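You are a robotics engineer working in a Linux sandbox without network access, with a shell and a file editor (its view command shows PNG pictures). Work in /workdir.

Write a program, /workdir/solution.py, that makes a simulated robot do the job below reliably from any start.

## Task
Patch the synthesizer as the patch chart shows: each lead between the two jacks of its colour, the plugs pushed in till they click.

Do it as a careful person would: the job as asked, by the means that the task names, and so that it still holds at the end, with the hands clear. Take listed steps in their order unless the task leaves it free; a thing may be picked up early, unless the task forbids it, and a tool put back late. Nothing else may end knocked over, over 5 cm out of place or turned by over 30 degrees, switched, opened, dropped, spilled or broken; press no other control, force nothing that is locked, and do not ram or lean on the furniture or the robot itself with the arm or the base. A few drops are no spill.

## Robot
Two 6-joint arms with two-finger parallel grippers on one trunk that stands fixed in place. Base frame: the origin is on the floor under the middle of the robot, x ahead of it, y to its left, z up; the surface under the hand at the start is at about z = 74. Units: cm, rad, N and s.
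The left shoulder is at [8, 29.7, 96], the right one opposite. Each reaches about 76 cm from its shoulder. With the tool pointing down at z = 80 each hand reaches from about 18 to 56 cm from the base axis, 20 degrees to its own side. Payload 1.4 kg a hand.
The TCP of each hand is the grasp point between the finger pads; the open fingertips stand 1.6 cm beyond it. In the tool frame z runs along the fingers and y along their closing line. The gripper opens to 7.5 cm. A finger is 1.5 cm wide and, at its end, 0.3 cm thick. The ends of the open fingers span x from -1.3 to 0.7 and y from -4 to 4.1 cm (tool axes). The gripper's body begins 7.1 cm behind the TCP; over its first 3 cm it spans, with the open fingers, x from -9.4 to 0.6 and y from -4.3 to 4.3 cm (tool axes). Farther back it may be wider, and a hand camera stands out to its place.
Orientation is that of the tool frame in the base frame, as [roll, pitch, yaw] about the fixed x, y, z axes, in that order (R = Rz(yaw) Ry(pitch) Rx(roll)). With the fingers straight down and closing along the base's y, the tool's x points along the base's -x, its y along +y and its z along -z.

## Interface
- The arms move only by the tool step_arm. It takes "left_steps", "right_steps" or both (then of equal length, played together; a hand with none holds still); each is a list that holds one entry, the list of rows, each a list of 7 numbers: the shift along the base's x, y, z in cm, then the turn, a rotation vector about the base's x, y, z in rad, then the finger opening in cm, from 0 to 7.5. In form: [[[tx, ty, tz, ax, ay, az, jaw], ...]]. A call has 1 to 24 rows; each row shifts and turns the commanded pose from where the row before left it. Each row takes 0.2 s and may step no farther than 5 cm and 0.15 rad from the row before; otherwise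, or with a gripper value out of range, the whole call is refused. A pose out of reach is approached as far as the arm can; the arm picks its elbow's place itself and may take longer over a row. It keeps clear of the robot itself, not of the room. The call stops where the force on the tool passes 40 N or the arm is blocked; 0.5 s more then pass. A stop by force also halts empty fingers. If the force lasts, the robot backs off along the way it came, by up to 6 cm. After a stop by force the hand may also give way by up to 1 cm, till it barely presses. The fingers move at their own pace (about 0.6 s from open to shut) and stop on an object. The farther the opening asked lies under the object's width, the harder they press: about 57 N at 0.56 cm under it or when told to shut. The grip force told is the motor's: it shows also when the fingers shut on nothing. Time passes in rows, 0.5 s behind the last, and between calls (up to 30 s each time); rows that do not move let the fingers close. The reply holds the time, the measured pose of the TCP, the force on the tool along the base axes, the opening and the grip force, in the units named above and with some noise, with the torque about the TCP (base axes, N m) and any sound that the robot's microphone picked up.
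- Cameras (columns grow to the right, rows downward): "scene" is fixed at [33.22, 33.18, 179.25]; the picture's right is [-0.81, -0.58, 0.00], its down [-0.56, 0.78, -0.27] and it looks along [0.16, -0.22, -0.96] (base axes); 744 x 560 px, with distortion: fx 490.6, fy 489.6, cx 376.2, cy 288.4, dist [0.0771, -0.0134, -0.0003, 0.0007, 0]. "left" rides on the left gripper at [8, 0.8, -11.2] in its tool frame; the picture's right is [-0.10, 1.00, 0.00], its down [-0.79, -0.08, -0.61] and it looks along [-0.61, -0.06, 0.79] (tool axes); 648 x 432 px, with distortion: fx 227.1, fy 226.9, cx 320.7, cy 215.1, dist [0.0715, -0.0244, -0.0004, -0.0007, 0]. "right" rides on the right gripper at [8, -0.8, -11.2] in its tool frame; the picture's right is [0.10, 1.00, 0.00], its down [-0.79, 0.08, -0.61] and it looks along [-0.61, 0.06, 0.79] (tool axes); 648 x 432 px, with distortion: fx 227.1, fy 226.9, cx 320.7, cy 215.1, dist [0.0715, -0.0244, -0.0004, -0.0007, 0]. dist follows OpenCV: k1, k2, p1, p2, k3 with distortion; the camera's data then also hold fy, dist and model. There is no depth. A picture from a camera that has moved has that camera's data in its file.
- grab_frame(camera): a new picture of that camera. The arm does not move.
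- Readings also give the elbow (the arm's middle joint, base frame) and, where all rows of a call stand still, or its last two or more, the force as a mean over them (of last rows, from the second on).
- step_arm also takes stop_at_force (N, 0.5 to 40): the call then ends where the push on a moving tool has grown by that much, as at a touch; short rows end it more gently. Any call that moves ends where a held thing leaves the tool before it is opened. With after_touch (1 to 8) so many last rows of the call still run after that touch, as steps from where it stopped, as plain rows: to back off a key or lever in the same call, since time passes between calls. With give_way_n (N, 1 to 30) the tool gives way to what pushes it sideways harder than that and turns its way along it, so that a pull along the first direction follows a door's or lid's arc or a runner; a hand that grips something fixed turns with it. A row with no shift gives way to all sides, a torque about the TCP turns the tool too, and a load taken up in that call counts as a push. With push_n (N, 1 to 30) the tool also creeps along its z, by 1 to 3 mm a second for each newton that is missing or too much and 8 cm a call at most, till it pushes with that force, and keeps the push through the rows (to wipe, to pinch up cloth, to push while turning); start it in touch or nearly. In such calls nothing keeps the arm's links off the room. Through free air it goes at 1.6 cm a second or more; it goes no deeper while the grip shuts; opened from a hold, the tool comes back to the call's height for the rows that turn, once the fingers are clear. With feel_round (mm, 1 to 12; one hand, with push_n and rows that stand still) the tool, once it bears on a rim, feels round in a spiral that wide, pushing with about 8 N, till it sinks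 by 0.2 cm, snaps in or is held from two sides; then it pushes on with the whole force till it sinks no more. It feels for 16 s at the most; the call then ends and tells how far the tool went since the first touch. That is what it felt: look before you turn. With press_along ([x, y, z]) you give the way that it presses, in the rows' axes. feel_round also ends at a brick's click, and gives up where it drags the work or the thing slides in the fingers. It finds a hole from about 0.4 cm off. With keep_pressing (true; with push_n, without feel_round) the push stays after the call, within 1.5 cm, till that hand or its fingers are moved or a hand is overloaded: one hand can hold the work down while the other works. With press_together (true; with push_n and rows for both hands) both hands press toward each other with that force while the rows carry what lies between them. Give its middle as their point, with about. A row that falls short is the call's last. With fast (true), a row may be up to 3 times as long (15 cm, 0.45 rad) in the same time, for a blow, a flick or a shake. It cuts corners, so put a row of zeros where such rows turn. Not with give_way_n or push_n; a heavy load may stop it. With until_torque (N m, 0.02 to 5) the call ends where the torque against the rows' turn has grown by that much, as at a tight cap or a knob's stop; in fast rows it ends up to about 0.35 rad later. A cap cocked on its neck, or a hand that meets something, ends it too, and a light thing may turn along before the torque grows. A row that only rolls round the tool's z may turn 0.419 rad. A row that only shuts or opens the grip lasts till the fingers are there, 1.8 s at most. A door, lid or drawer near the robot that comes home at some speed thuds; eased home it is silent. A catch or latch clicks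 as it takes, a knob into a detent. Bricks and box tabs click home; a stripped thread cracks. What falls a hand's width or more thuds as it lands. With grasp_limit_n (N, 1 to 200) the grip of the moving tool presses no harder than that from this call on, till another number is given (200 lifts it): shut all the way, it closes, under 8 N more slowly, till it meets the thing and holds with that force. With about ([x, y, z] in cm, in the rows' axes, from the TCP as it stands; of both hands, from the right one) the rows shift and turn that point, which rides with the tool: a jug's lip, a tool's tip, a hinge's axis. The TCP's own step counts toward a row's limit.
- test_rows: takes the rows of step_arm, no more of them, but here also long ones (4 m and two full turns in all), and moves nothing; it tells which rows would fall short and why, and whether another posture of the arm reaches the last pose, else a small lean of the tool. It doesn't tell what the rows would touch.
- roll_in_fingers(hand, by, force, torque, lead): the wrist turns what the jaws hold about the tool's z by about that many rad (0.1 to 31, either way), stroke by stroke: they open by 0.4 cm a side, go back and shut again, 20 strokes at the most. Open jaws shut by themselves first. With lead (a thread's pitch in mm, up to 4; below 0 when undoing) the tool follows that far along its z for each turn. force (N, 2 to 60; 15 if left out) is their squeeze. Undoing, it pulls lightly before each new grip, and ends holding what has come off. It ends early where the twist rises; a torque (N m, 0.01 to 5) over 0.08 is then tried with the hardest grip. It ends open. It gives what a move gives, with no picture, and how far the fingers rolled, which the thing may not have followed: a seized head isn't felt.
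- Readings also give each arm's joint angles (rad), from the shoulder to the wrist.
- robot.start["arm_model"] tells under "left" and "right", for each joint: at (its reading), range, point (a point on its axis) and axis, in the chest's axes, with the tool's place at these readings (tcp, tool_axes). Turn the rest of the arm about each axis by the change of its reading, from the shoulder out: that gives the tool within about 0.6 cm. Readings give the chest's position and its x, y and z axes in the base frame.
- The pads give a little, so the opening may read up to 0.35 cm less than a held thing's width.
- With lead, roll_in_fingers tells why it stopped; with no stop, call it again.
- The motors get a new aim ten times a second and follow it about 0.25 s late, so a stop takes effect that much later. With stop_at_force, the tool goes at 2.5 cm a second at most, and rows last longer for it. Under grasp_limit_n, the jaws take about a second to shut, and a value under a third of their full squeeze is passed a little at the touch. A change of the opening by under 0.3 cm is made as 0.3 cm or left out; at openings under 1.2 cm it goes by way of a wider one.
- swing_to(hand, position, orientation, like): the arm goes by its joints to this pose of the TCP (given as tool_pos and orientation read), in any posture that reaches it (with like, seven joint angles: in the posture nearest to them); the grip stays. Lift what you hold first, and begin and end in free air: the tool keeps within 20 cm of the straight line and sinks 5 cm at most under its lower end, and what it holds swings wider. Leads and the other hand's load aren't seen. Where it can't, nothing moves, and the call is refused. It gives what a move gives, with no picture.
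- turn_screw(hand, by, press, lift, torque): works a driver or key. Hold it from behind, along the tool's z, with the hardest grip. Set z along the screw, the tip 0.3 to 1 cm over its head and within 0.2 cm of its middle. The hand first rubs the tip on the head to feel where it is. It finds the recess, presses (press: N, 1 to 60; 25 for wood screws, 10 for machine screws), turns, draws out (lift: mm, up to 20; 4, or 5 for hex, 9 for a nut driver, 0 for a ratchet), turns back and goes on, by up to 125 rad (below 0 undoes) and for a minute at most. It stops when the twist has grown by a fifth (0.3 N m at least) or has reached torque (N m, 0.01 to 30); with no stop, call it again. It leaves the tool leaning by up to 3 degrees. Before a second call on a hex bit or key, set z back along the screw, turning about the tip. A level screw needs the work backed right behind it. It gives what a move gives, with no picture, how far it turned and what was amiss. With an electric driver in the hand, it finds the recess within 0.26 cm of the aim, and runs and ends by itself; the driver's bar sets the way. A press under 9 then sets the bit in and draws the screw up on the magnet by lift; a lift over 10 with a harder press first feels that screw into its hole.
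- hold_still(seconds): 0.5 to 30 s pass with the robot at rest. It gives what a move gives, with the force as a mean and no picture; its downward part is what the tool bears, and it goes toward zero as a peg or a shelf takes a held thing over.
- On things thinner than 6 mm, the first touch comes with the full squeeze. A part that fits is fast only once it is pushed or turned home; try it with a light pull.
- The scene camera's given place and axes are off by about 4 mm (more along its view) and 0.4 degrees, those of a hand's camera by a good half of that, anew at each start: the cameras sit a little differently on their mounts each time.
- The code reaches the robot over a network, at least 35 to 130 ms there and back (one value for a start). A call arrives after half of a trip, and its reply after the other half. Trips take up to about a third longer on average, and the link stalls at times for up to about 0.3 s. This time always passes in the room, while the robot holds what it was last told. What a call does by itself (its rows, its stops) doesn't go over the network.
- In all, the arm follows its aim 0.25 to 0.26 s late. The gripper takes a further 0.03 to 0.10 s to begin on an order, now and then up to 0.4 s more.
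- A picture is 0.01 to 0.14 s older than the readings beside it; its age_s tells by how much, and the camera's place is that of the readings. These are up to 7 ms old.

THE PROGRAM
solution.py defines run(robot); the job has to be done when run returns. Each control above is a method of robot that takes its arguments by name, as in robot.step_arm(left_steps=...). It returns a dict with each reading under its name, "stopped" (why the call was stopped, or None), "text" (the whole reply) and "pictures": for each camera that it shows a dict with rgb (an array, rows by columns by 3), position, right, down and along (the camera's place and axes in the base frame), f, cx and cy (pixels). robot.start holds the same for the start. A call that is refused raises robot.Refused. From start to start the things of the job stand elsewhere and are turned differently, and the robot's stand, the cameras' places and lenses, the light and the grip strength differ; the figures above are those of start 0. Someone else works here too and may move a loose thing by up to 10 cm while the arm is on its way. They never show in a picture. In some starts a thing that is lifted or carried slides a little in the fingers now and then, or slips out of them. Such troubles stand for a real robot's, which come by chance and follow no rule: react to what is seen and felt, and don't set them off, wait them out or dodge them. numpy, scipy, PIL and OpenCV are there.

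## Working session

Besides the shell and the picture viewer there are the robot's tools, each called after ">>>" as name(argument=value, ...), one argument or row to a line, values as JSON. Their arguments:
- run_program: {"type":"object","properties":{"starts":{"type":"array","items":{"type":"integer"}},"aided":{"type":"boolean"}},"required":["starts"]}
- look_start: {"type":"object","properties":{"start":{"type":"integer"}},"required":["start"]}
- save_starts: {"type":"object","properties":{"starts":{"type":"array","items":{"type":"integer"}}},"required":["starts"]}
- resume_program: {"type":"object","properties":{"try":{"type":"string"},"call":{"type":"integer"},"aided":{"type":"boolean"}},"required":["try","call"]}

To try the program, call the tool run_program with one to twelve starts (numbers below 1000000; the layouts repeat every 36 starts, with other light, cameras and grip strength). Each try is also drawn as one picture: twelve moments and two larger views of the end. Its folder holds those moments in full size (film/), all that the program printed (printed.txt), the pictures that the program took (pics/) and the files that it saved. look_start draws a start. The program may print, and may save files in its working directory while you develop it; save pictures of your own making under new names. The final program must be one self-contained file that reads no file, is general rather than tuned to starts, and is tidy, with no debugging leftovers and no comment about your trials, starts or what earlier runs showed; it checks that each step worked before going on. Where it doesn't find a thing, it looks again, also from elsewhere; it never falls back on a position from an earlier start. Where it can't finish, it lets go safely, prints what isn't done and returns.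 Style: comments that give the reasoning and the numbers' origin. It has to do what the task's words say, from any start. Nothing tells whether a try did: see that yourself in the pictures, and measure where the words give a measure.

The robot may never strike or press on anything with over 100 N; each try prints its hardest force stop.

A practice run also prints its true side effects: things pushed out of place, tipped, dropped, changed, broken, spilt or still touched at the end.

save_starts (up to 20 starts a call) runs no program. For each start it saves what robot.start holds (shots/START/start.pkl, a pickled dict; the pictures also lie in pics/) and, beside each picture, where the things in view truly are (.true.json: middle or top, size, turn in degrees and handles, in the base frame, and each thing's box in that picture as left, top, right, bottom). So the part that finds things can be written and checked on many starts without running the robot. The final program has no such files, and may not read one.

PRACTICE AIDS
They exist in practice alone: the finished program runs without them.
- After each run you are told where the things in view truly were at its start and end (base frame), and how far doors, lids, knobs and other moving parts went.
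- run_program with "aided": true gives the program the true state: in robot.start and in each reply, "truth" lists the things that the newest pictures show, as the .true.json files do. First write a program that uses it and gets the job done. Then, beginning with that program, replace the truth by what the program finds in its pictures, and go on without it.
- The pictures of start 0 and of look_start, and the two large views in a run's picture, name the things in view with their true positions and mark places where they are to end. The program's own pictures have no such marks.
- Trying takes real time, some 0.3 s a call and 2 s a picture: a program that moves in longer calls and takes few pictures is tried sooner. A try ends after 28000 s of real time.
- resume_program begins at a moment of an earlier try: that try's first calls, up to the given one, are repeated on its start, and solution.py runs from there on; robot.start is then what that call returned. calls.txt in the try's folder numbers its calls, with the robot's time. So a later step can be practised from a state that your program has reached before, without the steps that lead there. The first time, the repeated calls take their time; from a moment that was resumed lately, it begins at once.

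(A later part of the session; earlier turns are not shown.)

```bash
cd /workdir && cat src/e_*.py src/f_*.py src/g_*.py
```

```text
# ---------------------------------------------------------------- the robot

class Trouble(Exception):
    """A step did not work; the caller sorts things out and tries again."""


class BadGrip(Trouble):
    """Trying again is no use till the plug has been gripped anew."""


class Hand:
    def __init__(self, name, start):
        self.name = name
        self.offsets = np.zeros(6)    # true joint angles minus those read
        self.read(start)
        self.command = self.reading
        self.jaw = 7.5
        self.given_mount = self.reading.inverse() * View(start['pictures'][name]).pose
        self.mount = self.given_mount
        self.drift = SAME             # what is left of the pose's error, as last seen on the panel
        self.midline = 0.             # the y at which its camera sees the middle between the pads
        self.plug = None              # the held plug, in the tool frame
        self.hold = None              # how it is held: 'across', 'pin' or 'barrel'

    def read(self, reply):
        n = self.name
        self.reading = Pose(reply[n + '_tool_pos'],
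                            Rotation.from_euler('xyz', reply[n + '_orientation']).as_matrix())
        self.width = reply[n + '_grip_width']
        self.force = np.array(reply.get(n + '_mean force', reply[n + '_ft_force']), float)

    def true(self, reading):
        return forward(self.name, joints(self.name, reading) + self.offsets)[0]

    def angles(self, pose, within_limits=False):
        q = joints(self.name, pose) - self.offsets
        return np.clip(q, LIMITS[:, 0] + 0.01, LIMITS[:, 1] - 0.01) if within_limits else q

    def leeway(self, pose):
        return leeway(self.angles(pose))

    @property
    def pose(self):
        return self.true(self.reading)

    @property
    def aim(self):
        return self.true(self.command)


def pace(rows, gently):
    """Each row's share of a way, less at the start and the stop."""
    t = (np.arange(rows) + .5) / rows
    speed = np.sin(np.pi * t) ** 2 if gently else np.minimum(1, 4.5 * np.minimum(t, 1 - t))
    return speed / speed.sum()


class Rig:
    """Moves the hands by their true poses and takes pictures with their true camera poses."""

    def __init__(self, robot):
        self.robot = robot
        self.hands = {name: Hand(name, robot.start) for name in SIDE}
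        self.scene_pose = View(robot.start['pictures']['scene']).pose
        self.grey = dict.fromkeys(robot.start['pictures'], (0., 0.1))    # each camera's white balance
        self.heard = ''
        self.popped = False    # whether a plug has been heard to come out

    def note(self, reply):
        for hand in self.hands.values():
            hand.read(reply)
        self.heard = str(reply.get('heard', ''))
        self.popped |= 'pop' in self.heard
        self.short = any('out of reach' in key for key in reply)
        self.stopped = reply['stopped']
        return reply

    def send(self, paths, **options):
        """Plays true poses, one a row, for one or both hands. True if all rows were played."""
        count = len(next(iter(paths.values())))
        for first in range(0, count, 24):
            steps = {}
            for hand, path in paths.items():
                rows = []
                for pose in path[first:first + 24]:
                    command = forward(hand.name, hand.angles(pose, True))[0]
                    step = hand.command.to(command)
                    step *= min(1, 4.95 / max(norm(step[:3]), 1e-9), 0.148 / max(norm(step[3:]), 1e-9))
                    hand.command = hand.command.nudged(step)
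                    rows.append([*map(float, step), float(hand.jaw)])
                steps[hand.name + '_steps'] = [rows]
            self.note(self.robot.step_arm(**steps, **options))
            cut = bool(self.stopped or self.short)
            for hand in paths:
                if cut or norm(hand.command.p - hand.reading.p) > 1.5 and 'push_n' not in options:
                    hand.command = hand.reading
            if cut:
                return False
        return True

    def move(self, goals, speed=20., straight=True, gently=False, bows=None, **options):
        """Goes to the goals {hand: pose} at a mean speed in cm/s, on straight lines or by the joints,
        bowed aside by bows {hand: shift}. Gently, each call starts and stops smoothly and lasts
        three swings of a hanging plug."""
        ways = {hand: self.way(hand, hand.aim, goal, straight, (bows or {}).get(hand, np.zeros(3)))
                for hand, goal in goals.items()}
        peak, rows = 2. if gently else 1.3, 1
        for way in ways.values():
            poses = [way(t) for t in np.linspace(0, 1, 9)]
            steps = np.array([a.to(b) for a, b in zip(poses, poses[1:])])
            length, swing = 8 * np.linalg.norm(steps.reshape(-1, 2, 3), axis=2).max(0)
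            rows = max(rows, int(np.ceil(max(length / (0.2 * speed), peak * length / 4.8, peak * swing / 0.14))))
        calls = -(-rows // 24)
        rows = max(-(-rows // calls), 18 if gently else 1)
        shares = np.cumsum(pace(rows, gently))
        return all(self.send({hand: [way((k + t) / calls) for t in shares] for hand, way in ways.items()},
                             **options) for k in range(calls))

    def go(self, goals, **options):
        if not self.move(goals, **options):
            raise Trouble(f'a move fell short ({self.stopped or "out of reach"})')

    @staticmethod
    def way(hand, start, goal, straight, bow):
        """The pose at each share of the way: on a line where the arm can follow it, else by the joints."""
        if hand.leeway(goal) < 0.01:
            raise Trouble(f'the {hand.name} hand cannot reach {np.round(goal.p)}')
        step = start.to(goal)
        a, b = joints(hand.name, start), joints(hand.name, goal)

        def line(t):
            return start.nudged(step * t).shifted(4 * t * (1 - t) * bow)

        def arc(t):
            pose = forward(hand.name, a + (b - a) * t)[0].shifted(4 * t * (1 - t) * bow)
            return forward(hand.name, hand.angles(pose, True) + hand.offsets)[0]

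        if straight and all(hand.leeway(line(t)) > 0.01 for t in np.linspace(0.1, 0.9, 9)):
            return line
        return arc

    def settle(self, hand, goal, within=0.12, tries=2):
        """Friction leaves the hand short of its aim: aims beyond by what is missing."""
        for _ in range(tries):
            error = hand.pose.to(goal)
            if norm(error[:3]) < within:
                break
            self.send({hand: [hand.aim.nudged(0.8 * error)]})

    def grip(self, hand, jaw):
        hand.jaw = jaw
        self.send({hand: [hand.aim] * 2})

    def press(self, hand, force, rows):
        """Pushes straight down; the robot then leaves its aim below the hand, by 1 cm for 15 N."""
        self.send({hand: [hand.aim] * rows}, push_n=force, press_along=[0, 0, -1])
        if not self.stopped:
            hand.command = hand.command.shifted((hand.reading.p[2] - hand.command.p[2] - force / 15) * UP)

    def wait(self, seconds):
        self.note(self.robot.hold_still(seconds=float(np.clip(seconds, 0.5, 30))))

    def look(self, hand=None):
        name = hand.name if hand else 'scene'
        view = View(self.robot.grab_frame(camera=name)['pictures'][name])
        view.grey = self.grey[name]
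        if hand is None:
            return view.moved(self.scene_pose)
        view.hand, view.jaw = hand, hand.width
        view.reading = view.pose * hand.given_mount.inverse()
        view.tool = hand.true(view.reading)
        return view.moved(view.tool * hand.mount)


# ---------------------------------------------------------------- calibration

def calibrate(rig, panel, sightings):
    """Fits the joints' zero errors, the cameras' mounts and the synthesizer's place to sightings
    (view, points, pixels) of its jacks. Gives the panel's pose and each sighting's misfit in pixels."""
    # The doubts are those that the robot's description gives for joints and cameras.
    arm = np.r_[rad([1.5, 1, 1, 3.5, 3.5, 3.5]), [0.2] * 3, [rad(0.25)] * 3]
    doubt = np.r_[arm, arm, [0.4, 0.4, 0.8], [rad(0.4)] * 3, [3, 3, 0.1, 0.15]]
    scene = View(rig.robot.start['pictures']['scene']).pose
    hands = list(rig.hands.values())
    angles = [joints(v.hand.name, v.reading) if v.hand else None for v, _, _ in sightings]
    yaw = np.arctan2(panel.R[1, 0], panel.R[0, 0])

    def unpack(z):
        x = z * doubt
        arms = {h: (x[12 * k:12 * k + 6], h.given_mount.nudged(x[12 * k + 6:12 * k + 12]))
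                for k, h in enumerate(hands)}
        return arms, scene.nudged(x[24:30]), panel_pose(panel.p[0] + x[30], panel.p[1] + x[31],
                                                        yaw + x[32], PANEL_Z + x[33])

    def errors(z):
        arms, scene_pose, place = unpack(z)
        for (view, points, pixels), q in zip(sightings, angles):
            pose = scene_pose
            if q is not None:
                offsets, mount = arms[view.hand]
                pose = forward(view.hand.name, q + offsets)[0] * mount
            yield view.moved(pose).pixel(place.at(points)) - pixels

    def misfit(z):
        # The play of the joints, about 1 mm, shifts all jacks of a picture alike: 1 pixel.
        parts = [np.r_[((e - e.mean(0)) / 0.6).ravel(), e.mean(0) / (0.8 if q is not None else 0.2)]
                 for e, q in zip(errors(z), angles)]
        return np.concatenate(parts + [z])

    z = least_squares(misfit, np.zeros(len(doubt)), loss='soft_l1', f_scale=2., max_nfev=25).x
    arms, rig.scene_pose, place = unpack(z)
    for hand in hands:
        hand.offsets, hand.mount = arms[hand]
    return place, [float(np.sqrt((e ** 2).sum(1).mean())) for e in errors(z)]


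def viewpoint(hand, target, heading, lean, distance):
    """A tool pose whose camera has the target amid the part of its picture that the gripper leaves
    free, as near as the arm can get to the wished lean and distance."""
    for more in range(0, 12):
        R = tool(bearing(hand.name, target) + heading * (1 - more / 14), rad(lean + 3 * more))
        pose = placed(R, hand.mount.p, target - R @ unit([-0.27, 0, 1]) * (distance + 0.7 * more))
        if hand.leeway(pose) > 0.1 and min(pose.p[2], pose.at(hand.mount.p)[2]) > PANEL_Z + 7:
            return pose
    return None


def parking(hand):
    s = SIDE[hand.name]
    return Pose([12, 50 * s, 100], tool(s * rad(60), rad(15)))


def lookout(hand, x, y, lean):
    """A pose from which the hand's camera, about 40 cm up, overlooks the table."""
    p = np.array([x, y * SIDE[hand.name], 102.])
    poses = [Pose(p, tool(0.3 * bearing(hand.name, p), rad(lean + more))) for more in range(0, 30, 3)]
    return next((pose for pose in poses if hand.leeway(pose) > 0.1), poses[-1])


def park(rig, *hands):
    away = {hand: parking(hand) for hand in hands or rig.hands.values() if norm(hand.aim.p - parking(hand).p) > 2}
    if away:
        rig.move(away, speed=30, straight=False, bows={hand: max(0, 112 - hand.aim.p[2]) * 0.6 * UP for hand in away})


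def find_synthesizer(rig):
    """Its rough pose, from the scene camera or else from the hands' cameras."""
    park(rig)
    score, panel = search_panel(rig.look())
    for hand in rig.hands.values():
        for lean in (5, 20):
            if score < 0.55:
                rig.move({hand: lookout(hand, 34, 8, lean)}, straight=False)
                score, panel = max((score, panel), search_panel(rig.look(hand)), key=lambda found: found[0])
        park(rig)
    if score < 0.35:
        raise Trouble('the synthesizer is not to be seen')
    return panel


def survey(rig):
    """Finds the synthesizer and calibrates the arms and the cameras on its jacks.
    Gives its pose and its face, as the median of all pictures."""
    panel = find_synthesizer(rig)
    scene = rig.look()
    scene.grey = rig.grey['scene'] = table_chroma(scene, panel)
    seen = fit_panel(scene, panel, (1., 0.005))
    sightings, faces = [(scene,) + seen[1:]] if whole(seen) else [], []
    for hand in rig.hands.values():
        taken = 0
        for heading, lean, distance in ((0, 5, 33), (0, 25, 22), (0.8, 15, 27), (0.5, 50, 30),
                                        (-0.5, 50, 30), (-0.8, 15, 27)):
            pose = viewpoint(hand, panel.at([1.5, 0, 0]), heading * SIDE[hand.name], lean, distance)
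            if pose is None:
                continue
            rig.move({hand: pose}, speed=30, straight=False)
            view = rig.look(hand)
            aimed = view if taken else aim_roughly(view, panel)
            if not taken:
                aimed.grey = rig.grey[hand.name] = table_chroma(aimed, panel)
            seen = fit_panel(aimed, panel, (2., 0.1))
            if whole(seen) or taken and seen and len(seen[1]) >= 8:
                sightings.append((view,) + seen[1:])
                faces.append(panel_detail(seen[0], panel))
                taken += 1
                panel, misfits = calibrate(rig, panel, sightings)
        park(rig)
        if taken < 3:
            raise Trouble(f'the {hand.name} camera does not make out the jacks')
    log('misfits', np.round(misfits, 1), [len(s[1]) for s in sightings])
    if max(misfits) > 3:
        raise Trouble('the sightings of the synthesizer disagree')
    return panel, np.median(faces, 0)


# ---------------------------------------------------------------- grips and places
# A lying plug can only be gripped across, and so it can't be pushed in between its neighbours.
# The hands therefore regrip in the air: while one lets a plug hang by the cable, the other catches
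# it by the pin and holds it out, and the first takes it by the barrel, from behind.

Y = np.array([0., 1., 0.])
STATION_X, STATION_Y, STATION_Z = 45., 10., 117.    # a hanging plug's middle, in both arms' reach
CABLE, CABLE_BEND = 27.5, 1.2                       # as measured on hanging leads
SWING_DECAY = 8.                                    # s for a swing to shrink to 1/e
# Two places in the catching pose's frame for a close stereo pair: aside, and on the way in.
CATCH_STANDS = {name: np.array([[-3, 8. * side, -6], [-3, 0, -6]]) for name, side in SIDE.items()}


def by_tip(tip, way):
    return Plug(np.asarray(tip) - TO_MIDDLE * unit(way), way)


def pin_grip(slant=rad(27)):
    """The pin's end between the pads; slanted, the barrel stands clear of the widening fingers."""
    return by_tip([0.1, 0, -0.1], [np.cos(slant), 0, -np.sin(slant)])


def barrel_grip(lean):
    """The barrel's rear in the fingertips. At a lean of 25 degrees the hand is equally narrow
    before and behind the upright plug, and the fingertips end 0.7 cm above the panel."""
    way = np.array([np.sin(lean), 0, np.cos(lean)])
    return by_tip([-0.55, 0, 0] + 5.4 * way, way)


def flat(plug, midline=0.):
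    """A plug in the tool frame as the shut pads must hold it: midway between them."""
    return Plug(plug.middle * (1 - Y) + midline * Y, plug.way * (1 - Y))


def pivot_doubts(plug, axes):
    """A plug that is held by its pin may have been swivelled by its cable, about the fingers' y."""
    doubt, swivel = doubts([0.5, 0.35, 0.5], [0, 0.04, 0], axes, axes), 0.35 * np.cross(axes[:, 1], plug.way)
    doubt[:, 3] = np.r_[-4 * swivel, swivel]
    return doubt


def hanging(plug):
    """Where the other plug's middle hangs when this one is held."""
    rise = np.arcsin(np.clip(-plug.way[2], -1, 1))
    drop = CABLE - CABLE_BEND * (rise + np.pi / 2 + np.cos(rise)) + 2.7
    return plug.cable_end - 2. * plug.way * [1, 1, 0] - drop * UP


def first_reachable(hand, poses, leeway=0.06):
    return next((pose for pose in poses if hand.leeway(pose) > leeway), None) or max(poses, key=hand.leeway)


def offering(hand, twist):
    """The pose in which the hand lets the free plug hang at the station. A cable that would leave
    the held plug upward could fall to any side, so the hand then rolls it toward the middle."""
    spot = np.array([STATION_X, STATION_Y * SIDE[hand.name], STATION_Z])
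    poses = []
    for share in (1, 0.7, 0.4, 0):
        R = tool(bearing(hand.name, spot) + share * twist, rad(112))
        if hand.hold != 'barrel' and hand.plug.way[0] > 0:
            R = R @ rot_z(SIDE[hand.name] * rad(90))
        poses.append(Pose(spot - hanging(hand.plug.under(Pose(np.zeros(3), R))), R))
    return first_reachable(hand, poses)


def facing(hand, point, distance, heading, lean=84):
    """The hand's camera looks at the point past the fingers: nearly level, so that the wall is
    behind it, or from higher up where the wrist cannot bend so far."""
    camera = hand.mount.p + distance * unit([-0.2, 0, 1])
    return first_reachable(hand, [placed(tool(heading, rad(less)), camera, point) for less in range(lean, 20, -6)])


def plan_catch(hand, plug):
    """The pose that takes a hanging plug by its pin. A bent cable may tilt the plug by 50 degrees;
    the hand follows by its roll, and comes from a side where it need not lean far."""
    plans = []
    for slant in range(2, 43, 5):
        for aside in range(-75, 76, 15):
            side = level(bearing(hand.name, plug.middle) + rad(90 + aside))
            pose = plug.frame(side) * pin_grip(rad(slant)).frame(Y).inverse()
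            lean = np.degrees(angle(pose.R[:, 2], -UP))
            if min(hand.leeway(pose * Pose(at, np.eye(3))) for at in (np.zeros(3), *CATCH_STANDS[hand.name])) > 0.08:
                plans.append((((slant - 27) / 10) ** 2 + (aside / 40) ** 2 + ((lean - 105) / 30) ** 2, pose))
    if not plans:
        raise Trouble('the plug hangs out of reach')
    return min(plans, key=lambda plan: plan[0])[1]


def handover(taker, holder, place, grip, held):
    """Poses of both hands for passing the holder's plug to the taker near a place. The hands are
    level and some 120 degrees apart, where their fingers clear each other by about 1 cm; they
    are farther apart if the cable has swivelled the plug."""
    def room(hand, pose):
        return min(hand.leeway(pose), hand.leeway(pose.shifted(-6 * pose.R[:, 2])))

    more = max(0, np.arcsin(-held.way[2]) - rad(35))
    plans = []
    for out, inward in ((0, 0), (2, 2), (4, 4), (-4, 4), (-6, 8)):
        for swing in rad([0, 12, -12, 24, -24]):
            spot = place + [out, -inward * np.clip(place[1] / 15, -1, 1), 0]
            ahead = (bearing('left', spot) + bearing('right', spot)) / 2 + swing
            taking = Pose(spot, tool(ahead - SIDE[taker.name] * (rad(60) + more / 2), rad(80) + more / 3))
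            frame = grip.under(taking).frame(taking.R[:, 1])
            poses = [frame * Pose(np.zeros(3), rot_z(a)) * held.frame(Y).inverse() for a in rad(np.arange(0, 360, 3))]
            poses = sorted((pose for pose in poses if pose.R[:, 2] @ taking.R[:, 1] * SIDE[holder.name] < 0),
                           key=lambda pose: abs(pose.R[2, 2]))
            for giving in poses[:1 + int(30 * more):3]:
                plans.append((min(room(taker, taking), room(holder, giving)), taking, giving))
                if plans[-1][0] > 0.12:
                    return taking, giving
    return max(plans, key=lambda plan: plan[0])[1:]


def beside(hand, point, out, height, lean):
    """Where a hand holds the second plug while the other works at the point: the cable's end lies
    `out` cm aside and a little behind, at that height. Slack cable that lay higher or farther ahead
    could drape itself over the working hand, which would then draw the plug again as it leaves."""
    body, plans = hand_points(0.6), []
    for aside in range(50, 141, 10):
        away = bearing(OTHER[hand.name], point) + SIDE[hand.name] * rad(aside)
        end = np.r_[(point + out * level(away))[:2], height]
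        for skew in range(0, 91, 15):
            for more in (0, 15, -15, 30, -30):
                R = tool(away + SIDE[hand.name] * rad(skew + 180), rad(max(lean + more, 5)))
                pose = placed(R, hand.plug.cable_end, end)
                if hand.leeway(pose) > 0.08 and box_distance(pose.at(body), [0, -30, 0], [6, 30, 200]) > 7:
                    plans.append((((aside - 100) / 20) ** 2 + (skew / 35) ** 2 + (more / 25) ** 2, pose))
    if not plans:
        raise Trouble('there is no room for the second plug')
    return min(plans, key=lambda plan: plan[0])[1]


def waiting(hand):
    """Where an empty hand is out of the other's way."""
    return Pose([36, 34 * SIDE[hand.name], 108], tool(0, rad(45)))


def upright(hand, plug, tip, heading=None):
    """The pose that stands the held plug upright with its tip there; at the end of the arm's
    reach the plug may lean a little."""
    heading = bearing(hand.name, tip) if heading is None else heading
    lean = np.arctan2(plug.way[0], plug.way[2])
    return first_reachable(hand, [placed(tool(heading, lean + rad(more)), plug.tip, tip) for more in range(16)], 0.2)


def needed_lean(hand, points):
    """The least lean from 25 degrees on at which the hand reaches 5 cm above all these jacks."""
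    for lean in rad(np.arange(25, 60)):
        if all(hand.leeway(placed(tool(bearing(hand.name, p), lean), barrel_grip(lean).tip, p + 5 * UP)) > 0.35
               for p in points):
            break
    return lean


def hand_points(jaw):
    """Points on the gripper's outside, in the tool frame: fingers, plate, motor and camera."""
    corners = [finger_corners(jaw, side) for side in (1, -1)]
    fingers = [c[:4] + (c[4:] - c[:4]) * t for c in corners for t in (0, 0.15, 0.3, 0.5, 0.75, 1)]
    plate = [[x, y, -8.6] for x in (0.6, -4.4, -9.4) for y in (-4.3, 0, 4.3)]
    motor = [[-4.4 + 3.3 * np.cos(a), 3.3 * np.sin(a), z] for a in np.arange(6) for z in (-13, -19)]
    camera = [[x, y, z] for x in (4, 7.2, 10.2) for y in (-2, 2) for z in (-10.6, -13.6)]
    return np.vstack(fingers + [plate, motor, camera])


def box_distance(points, low, high):
    return np.linalg.norm(np.maximum(np.maximum(low - points, points - high), 0), axis=-1).min()


def room_for(points, panel, chart, seated):
    """How far the points are from the synthesizer with its knobs and plugs, and from the chart."""
    local = panel.local(points)
    return min([box_distance(local, [NEAR, -HALF, -6], [FAR, HALF, 0]),
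                box_distance(local, [8.5, -13, 0], [FAR, 13, 2.5]),
                box_distance(chart.local(points), [0, -CARD_HALF, -12], [CARD_TOP, CARD_HALF, 0.5])]
               + [box_distance(local - jack_place(jack), [-1, -1, 0], [1, 1, 6]) for jack in seated])


def pick_choices():
    """(cost, skew, lean, its direction from the bearing), cheapest first. A skew between the fingers
    and the plug turns the plug as they shut; a lean gives reach, at about 4 mm a degree."""
    leans = [(0, 0)] + [(lean, aside) for lean in range(5, 46, 5) for aside in (0, -30, 30, -60, 60)]
    return sorted((((skew / 22) ** 2 + (lean / 20) ** 2, rad(skew), rad(lean), rad(aside))
                   for skew in range(-40, 41, 10) for lean, aside in leans), key=lambda choice: choice[0])


PICK_CHOICES = pick_choices()
PICK_JAW, PICK_BACK = 2.8, 8.


def plan_pick(hand, plug, room):
    """The best grip across a lying plug's barrel: cost and pose; room(points) tells their clearance."""
    points = hand_points(PICK_JAW)
    along = np.arctan2(plug.way[1], plug.way[0])
    for cost, skew, lean, aside in PICK_CHOICES:
        for flip in (np.pi, 0):
            R = turn(np.cross(level(bearing(hand.name, plug.middle) + aside), UP) * lean) @ tool(along + flip + skew, 0)
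            pose = placed(R, [0, 0, 1.05], plug.middle)
            # The lowest fingertip comes down to the surface that the plug lies on, no farther.
            under = plug.middle[2] - BARREL_RADIUS - pose.at(hand_points(1.4))[:, 2].min()
            pose = pose.shifted(R[:, 2] * min(under, 0.1) / R[2, 2] * (under > 0))
            if min(hand.leeway(pose), hand.leeway(pose.shifted(-PICK_BACK * R[:, 2]))) < 0.1:
                continue
            body = pose.at(points)
            if body[points[:, 2] < -2, 2].min() > TABLE + 1.5 and room(body) > 1.2:
                return cost, pose
    return np.inf, None
```

```bash
cd /workdir && sed -n 1,330p src/h_job.py
```

```text
# ---------------------------------------------------------------- the job

ON_BARREL, ON_PIN = (1.05, 1.5), (0.25, 0.7)    # openings read with a barrel or a pin in the fingers
SURE = 0.88                                     # plugs rate 0.95 or more, look-alikes less than this
HELD = 0.85                                     # the same for a plug between fingers
# Where the tip is set down, outward and to the left of the jack's middle; the hole draws it in from 0.2 cm.
PECKS = [(0, 0), (0, 0), (-0.2, 0), (0.2, 0), (0, 0.2), (0, -0.2), (-0.45, 0), (0.45, 0)]


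def made_out(colour, rating):
    """For a plug that is known to be near. The white one has only its outline to go by."""
    return rating > (0.42 if colour == 'white' else 0.65)


def between(value, limits):
    return limits[0] < value < limits[1]


class Job:
    def __init__(self, rig):
        self.rig = rig
        self.hands = list(rig.hands.values())
        self.panel = self.face = self.chart = None
        self.patch = {}     # colour: its two jacks
        self.seated = {}    # jack: the colour of the plug that has clicked into it
        self.searches = 0
        self.troubles = 0   # failed tries at the present step
        self.doubted = False    # whether the plug to be pushed in has to be measured again

    def other(self, hand):
        return self.rig.hands[OTHER[hand.name]]

    def busy(self):
        return [hand for hand in self.hands if hand.hold]

    def spot(self, jack):
        return self.panel.at(jack_place(jack))

    def lean_for(self, hand, colour):
        return needed_lean(hand, [self.spot(jack) for jack in self.patch[colour]])

    def inserters(self, colour):
        """The hands that reach both jacks without leaning far, else the one that leans less."""
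        leans = {hand: self.lean_for(hand, colour) for hand in self.hands}
        return [hand for hand in self.hands if leans[hand] <= max(rad(33), min(leans.values()))]

    def release(self, hand, jaw):
        self.rig.grip(hand, jaw)
        hand.plug = hand.hold = None

    def check_holds(self):
        if any(hand.hold and hand.width < ON_PIN[0] for hand in self.hands):
            raise Trouble('a plug has slipped out of the fingers')

    def back_off(self, hand, distance):
        poses = [hand.aim.shifted(-share * distance * hand.aim.R[:, 2]) for share in (1, 0.8, 0.6, 0.4)]
        self.rig.go({hand: first_reachable(hand, poses, 0.02)}, speed=12)

    def follow_synthesizer(self, view):
        """Takes up the synthesizer's new place if it has been shifted. True if it is to be seen.
        One jack aside the rings would fit as well, so the fit is compared with a fresh search."""
        slack = (0.5, 0.02) if view.hand else (1., 0.005)
        guesses = [self.panel, search_panel(view)[1] or self.panel]
        fits = [fit_panel(view, guess, slack, self.face) for guess in guesses]
        counts = [len(fit[1]) if fit else 0 for fit in fits]
        best = int(counts[1] > counts[0] + 3)
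        if counts[best] >= 10 and np.ptp(fits[best][1][:, 1]) > 10:
            panel = laid_on(view, guesses[best], *fits[best][1:])
            shift = max(norm(panel.at(jack_place(jack)) - self.spot(jack)) for jack in GRID)
            log('synth', counts, round(shift, 2))
            if shift > (0.9 if view.hand else 0.4):
                self.panel = panel
        else:
            log('synth', counts)
        return counts[best] >= 6

    # ------------------------------------------------------------ the chart

    def read_patch(self):
        for x, z, lean in ((-2, 28, 45), (-6, 30, 50), (2, 26, 55)):
            for hand in sorted(self.hands, key=lambda hand: -SIDE[hand.name] * self.panel.p[1]):
                pose = Pose(self.panel.p + [x, 0, z], tool(0, rad(lean)))
                if hand.leeway(pose) < 0.05:
                    continue
                self.rig.move({hand: pose}, speed=30, straight=False)
                view = self.rig.look(hand)
                park(self.rig)
                score, self.chart = search_chart(view, self.panel)
                patch = read_chart(view, self.chart) if score > 0.4 else None
                if patch:
                    return patch
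        raise Trouble('the chart cannot be read')

    # ------------------------------------------------------------ picking a lead up

    def lying(self, view, colour, centre, size):
        found = lying_plugs(view, colour, centre, size, outlines(view, self.panel, self.chart))
        log('lying', colour, [(round(r, 2), p.middle) for r, p in found[:4]])
        return [plug for rating, plug in found if rating > SURE]

    def best_pick(self, plugs, hands, preferred):
        def room(points):
            return room_for(points, self.panel, self.chart, self.seated)

        plans = [(*plan_pick(hand, plug, room), hand, plug) for hand in hands for plug in plugs]
        plans = [plan for plan in plans if plan[1]]
        return min(plans, key=lambda plan: plan[0] + 1.5 * (plan[2] not in preferred))[1:] if plans else None

    def search_lead(self, colour):
        """A plan for picking the lead up, from the scene camera or else from the hands' cameras."""
        stands = [None] + [(hand, *at) for at in ((32, 24, 0), (42, 24, 18), (36, 6, 5)) for hand in self.hands]
        for k in range(len(stands)):
            stand = stands[(k + self.searches) % len(stands)]
            park(self.rig, *[hand for hand in self.hands if not stand or hand is not stand[0]])
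            if stand:
                self.rig.go({stand[0]: lookout(*stand)}, speed=30, straight=False)
            view = self.rig.look(stand and stand[0])
            self.follow_synthesizer(view)
            plugs = self.lying(view, colour, np.array([46, self.panel.p[1]]), 90)
            plan = self.best_pick(plugs, self.hands, self.inserters(colour))
            if plan:
                self.searches += k + 1    # should this come to nothing, the next search begins elsewhere
                return plan
        raise Trouble('no plug is to be seen within reach')

    def pick(self, colour):
        """Takes a plug off the table, across its barrel, and lifts the lead clear."""
        rig = self.rig
        pose, hand, plug = self.search_lead(colour)
        park(rig, self.other(hand))
        hand.jaw = PICK_JAW
        above = pose.shifted(-PICK_BACK * pose.R[:, 2])
        rig.go({hand: above}, straight=False, bows={hand: 12 * UP})
        for _ in range(4):
            plugs = self.lying(rig.look(hand), colour, plug.middle, 28)
            same = [seen for seen in plugs if norm(seen.middle - plug.middle) < 2]
            plan = self.best_pick(same, [hand], []) or self.best_pick(plugs, [hand], [])
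            if not plan:
                raise Trouble('the plug is not where it was seen')
            pose, _, plug = plan
            change, above = above.to(pose.shifted(-PICK_BACK * pose.R[:, 2])), pose.shifted(-PICK_BACK * pose.R[:, 2])
            if norm(change[:3]) < 2.5 and norm(change[3:]) < 0.45:
                break
            rig.go({hand: above}, speed=12)
        near = pose.shifted(-2.5 * pose.R[:, 2])
        rig.go({hand: near}, speed=10)
        rig.settle(hand, near, 0.2)
        # Far out the arm's model is less true, so the fingertips are aimed to touch the table.
        deeper = np.clip((norm((pose.p - shoulder(hand.name))[:2]) - 48) / 20, 0, 0.7) + 0.2 * self.troubles
        rig.go({hand: hand.aim.shifted(pose.p - hand.pose.p - deeper * UP)}, speed=4)
        rig.grip(hand, 0)
        log('picked', hand.width, hand.pose.local(plug.middle))
        if not between(hand.width, ON_BARREL):
            self.release(hand, PICK_JAW)
            raise Trouble('the fingers missed the barrel')
        hand.plug, hand.hold = flat(plug.under(hand.pose.inverse())), 'across'
        self.searches = 0
        self.back_off(hand, 4)

    def lift(self, hand):
        """Straight up, till the free plug is above the patched cables."""
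        heading = bearing(hand.name, hand.pose.p)
        out = np.clip(norm((hand.pose.p - shoulder(hand.name))[:2]), 36, 58)
        self.rig.go({hand: Pose(shoulder(hand.name) + out * level(heading) + 34 * UP, tool(heading, rad(95)))})

    # ------------------------------------------------------------ regripping in the air

    def locate(self, views, colour, guess, doubt, tries=5000):
        plug, rating = fit_plug([Sight(view, colour, guess.middle) for view in views], guess, doubt, tries)
        log('locate', round(rating, 2), plug.tip, plug.way)
        trace(views, [(plug, rating)] * len(views), guess)
        if not made_out(colour, rating):
            raise Trouble('the hanging plug is not to be seen')
        return plug

    def await_rest(self, hand, colour, plug):
        """Waits till the hanging plug swings by no more than a millimetre or two; gives a picture of it."""
        for _ in range(4):
            views = []
            for _ in range(3):
                views.append(self.rig.look(hand))
                time.sleep(0.25)    # a swing takes about a second
            places = np.array([self.locate([view], colour, plug, doubts([1.2, 1.2, 0], [0, 0, 0]), 1500).middle
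                               for view in views])
            swing = np.linalg.norm(places - places.mean(0), axis=1).max()
            log('swing', swing)
            if swing < 0.15:
                return views[-1]
            self.rig.wait(SWING_DECAY * np.log(swing / 0.1))
            if swing < 0.5:
                break
        return self.rig.look(hand)

    def catch(self, holder, colour):
        """The other hand catches the plug that hangs from the holder, by its pin."""
        rig, hand = self.rig, self.other(holder)
        # After a miss the holder turns and the catcher looks from another height.
        twist, lean = ((0, 84), (0.7, 100), (-0.7, 110))[self.troubles % 3]
        pose = offering(holder, twist)
        plug = Plug(hanging(holder.plug.under(pose)) + 2.5 * UP, -UP)    # a kinked cable hangs higher
        headings = bearing(hand.name, plug.middle) + SIDE[hand.name] * np.array([0.25, -0.6])
        hand.jaw = 5
        if holder.pose.p[2] < 120:
            self.lift(holder)
        rig.go({holder: pose, hand: facing(hand, plug.middle, 27, headings[0], lean)}, gently=True)
        views = [rig.look(hand)]
        rig.go({hand: facing(hand, plug.middle, 27, headings[1], lean)}, straight=False)
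        views.append(rig.look(hand))
        plug = self.locate(views, colour, plug, doubts([2.5, 2.5, 2], [0.35, 0.35, 0]), 20000)
        # Those views give the tilt. The arm's errors cancel only in views from near the grip.
        pose = plan_catch(hand, plug)
        stands = [pose * Pose(at, np.eye(3)) for at in CATCH_STANDS[hand.name]]
        rig.go({hand: stands[0]}, speed=15)
        views = [self.await_rest(hand, colour, plug)]
        rig.go({hand: stands[1]}, speed=10)
        views.append(rig.look(hand))
        seen = self.locate(views, colour, plug, doubts([0.8, 0.8, 0.6], [0.04, 0.04, 0.04]))
        log('moved', (seen.tip - plug.tip) @ pose.R, 'lean', np.degrees(angle(pose.R[:, 2], -UP)))
        pose = pose.shifted(seen.tip - plug.tip)
        rig.go({hand: pose}, speed=6)
        rig.settle(hand, pose, 0.2)
        held = flat(seen.under(hand.pose.inverse()))
        rig.grip(hand, 0)
        log('caught', hand.width)
        if not between(hand.width, ON_PIN):
            self.release(hand, 5)
            self.back_off(hand, 7)
            raise Trouble('the fingers missed the pin')
        hand.plug, hand.hold = held, 'pin'

    def passing_place(self, taker, colour):
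        """High up, where the free plug hangs clear, or above the plug that is in its jack."""
        for jack in self.patch[colour]:
            if jack in self.seated:
                return np.array([max(self.spot(jack)[0], 39), self.spot(jack)[1], PANEL_Z + 23])
        return np.array([41, 3 * SIDE[taker.name], 125.])

    def let_go(self, hand, colour):
        """Lowers the hand's plug to where it will hang from the other hand, and lets it go there."""
        holder = self.other(hand)
        grip = barrel_grip(self.lean_for(hand, colour))
        giving = handover(hand, holder, self.passing_place(hand, colour), grip, holder.plug)[1]
        spot = hanging(holder.plug.under(giving)) + 4 * UP
        heading = bearing(hand.name, spot)
        self.rig.go({holder: giving, hand: placed(tool(heading, rad(75)), hand.plug.middle, spot - level(heading))},
                    bows={hand: -13 * level(heading)})
        self.release(hand, 4)
        self.rig.go({hand: hand.aim.shifted(-9 * level(heading) + 2 * UP)})

    def take(self, hand, colour):
        """Takes the plug that the other hand holds by the pin: by its barrel, from behind."""
        rig, holder = self.rig, self.other(hand)
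        grip = barrel_grip(self.lean_for(hand, colour))
        hand.jaw = 3.4
        for _ in range(3):
            pose, giving = handover(hand, holder, self.passing_place(hand, colour), grip, holder.plug)
            plug = holder.plug.under(giving)
            # From straight behind the cable hides the plug in part, so the first look is from the side.
            heading = np.arctan2(plug.way[1], plug.way[0]) + SIDE[hand.name] * rad(35)
            rig.go({hand: facing(hand, plug.middle, 23, heading)})
            if norm(holder.aim.to(giving)) > 0.1:
                rig.go({holder: giving}, speed=12)
            sights = [HeldSight(rig.look(hand), colour, plug.middle, (2.5, 8))]
            expected, plug = plug, self.offered(sights, holder)
            if angle(plug.way, expected.way) < rad(16):
                break
            holder.plug = flat(plug.under(holder.pose.inverse()))
        side = pose.R[:, 1]
        pose = plug.frame(side) * grip.frame(Y).inverse()
        # The cable often bends aside. Fingers that came from behind would fold it in beside the
        # barrel; from above they press it down and out of the grip.
        rig.go({hand: pose.shifted(-4.5 * pose.R[:, 0])}, speed=12, bows={hand: -2 * pose.R[:, 0]})
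        sights.append(HeldSight(rig.look(hand), colour, plug.middle, (2.5, 8)))
        plug = self.offered(sights, holder)
        pose = plug.frame(side) * grip.frame(Y).inverse()
        rig.go({hand: pose}, speed=5)
        rig.settle(hand, pose, 0.12)
        held = flat(plug.under(hand.pose.inverse()), hand.midline)
        rig.grip(hand, 0)
        log('taken', hand.width, held.tip, held.way, grip.tip)
        if not between(hand.width, ON_BARREL):
            self.release(hand, 3.4)
            self.back_off(hand, 6)
            raise Trouble('the fingers missed the barrel')
        hand.plug, hand.hold, self.doubted = held, 'barrel', False
        self.release(holder, 3)
        self.back_off(holder, 8)

    def offered(self, sights, holder):
        """The plug in the holder's fingers; if it isn't where it was, the cable has swivelled it."""
        fits = []
        for held in [holder.plug] + [pin_grip(rad(slant)) for slant in (27, 55)]:
            guess = held.under(holder.pose)
            fits.append(fit_plug(sights, guess, pivot_doubts(guess, holder.pose.R), 8000))
            if fits[-1][1] > 1:
                break
        plug, rating = max(fits, key=lambda fit: fit[1])
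        log('in holder', round(rating, 2), len(fits), holder.pose.local(plug.middle), holder.plug.middle, plug.way @ holder.pose.R, holder.plug.way)
        trace([sights[-1].view], [(plug, rating)], guess)
        if rating < HELD:
            raise Trouble('the offered plug is not to be seen')
        return plug

    def follow_slide(self, hand, colour, view):
        """Corrects the held plug's place across the camera's line of sight. A white plug doesn't
        show clearly enough for this before the white words and rings."""
        if colour == 'white':
            return
        guess = hand.plug.under(view.tool)
        plug, rating = fit_plug([HeldSight(view, colour, guess.middle, (0, 6.2))], guess,
                                doubts([0.3, 0.12, 0], [0, 0, 0], ray_axes(view, guess.middle)), 500)
        trace([view], [(plug, rating)], guess)
        log('slide', round(rating, 2), (plug.middle - guess.middle) @ view.tool.R)
        if rating > 0.7:
            hand.plug = plug.under(view.tool.inverse())
            hand.midline += 0.5 * (np.clip(hand.plug.middle[1], -0.4, 0.4) - hand.midline)

    def inspect(self, hand, colour, spot):
        """Shows the held plug to the other hand's camera, above the spot, and fits it to both views."""
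        rig, helper = self.rig, self.other(hand)
        place = np.array([max(spot[0], 39), spot[1], PANEL_Z + 23])
        pose = handover(hand, helper, place, hand.plug, pin_grip())[0]
        aside = beside(helper, spot, 13, 97, 35) if helper.hold else waiting(helper)
        rig.go({hand: pose, helper: aside})
        plug = hand.plug.under(pose)
        heading = np.arctan2(plug.way[1], plug.way[0]) + SIDE[hand.name] * rad(100)
        rig.go({helper: facing(helper, plug.tip, 24, heading)})
        views, guess, axes = [rig.look(hand), rig.look(helper)], hand.plug.under(hand.pose), hand.pose.R
```

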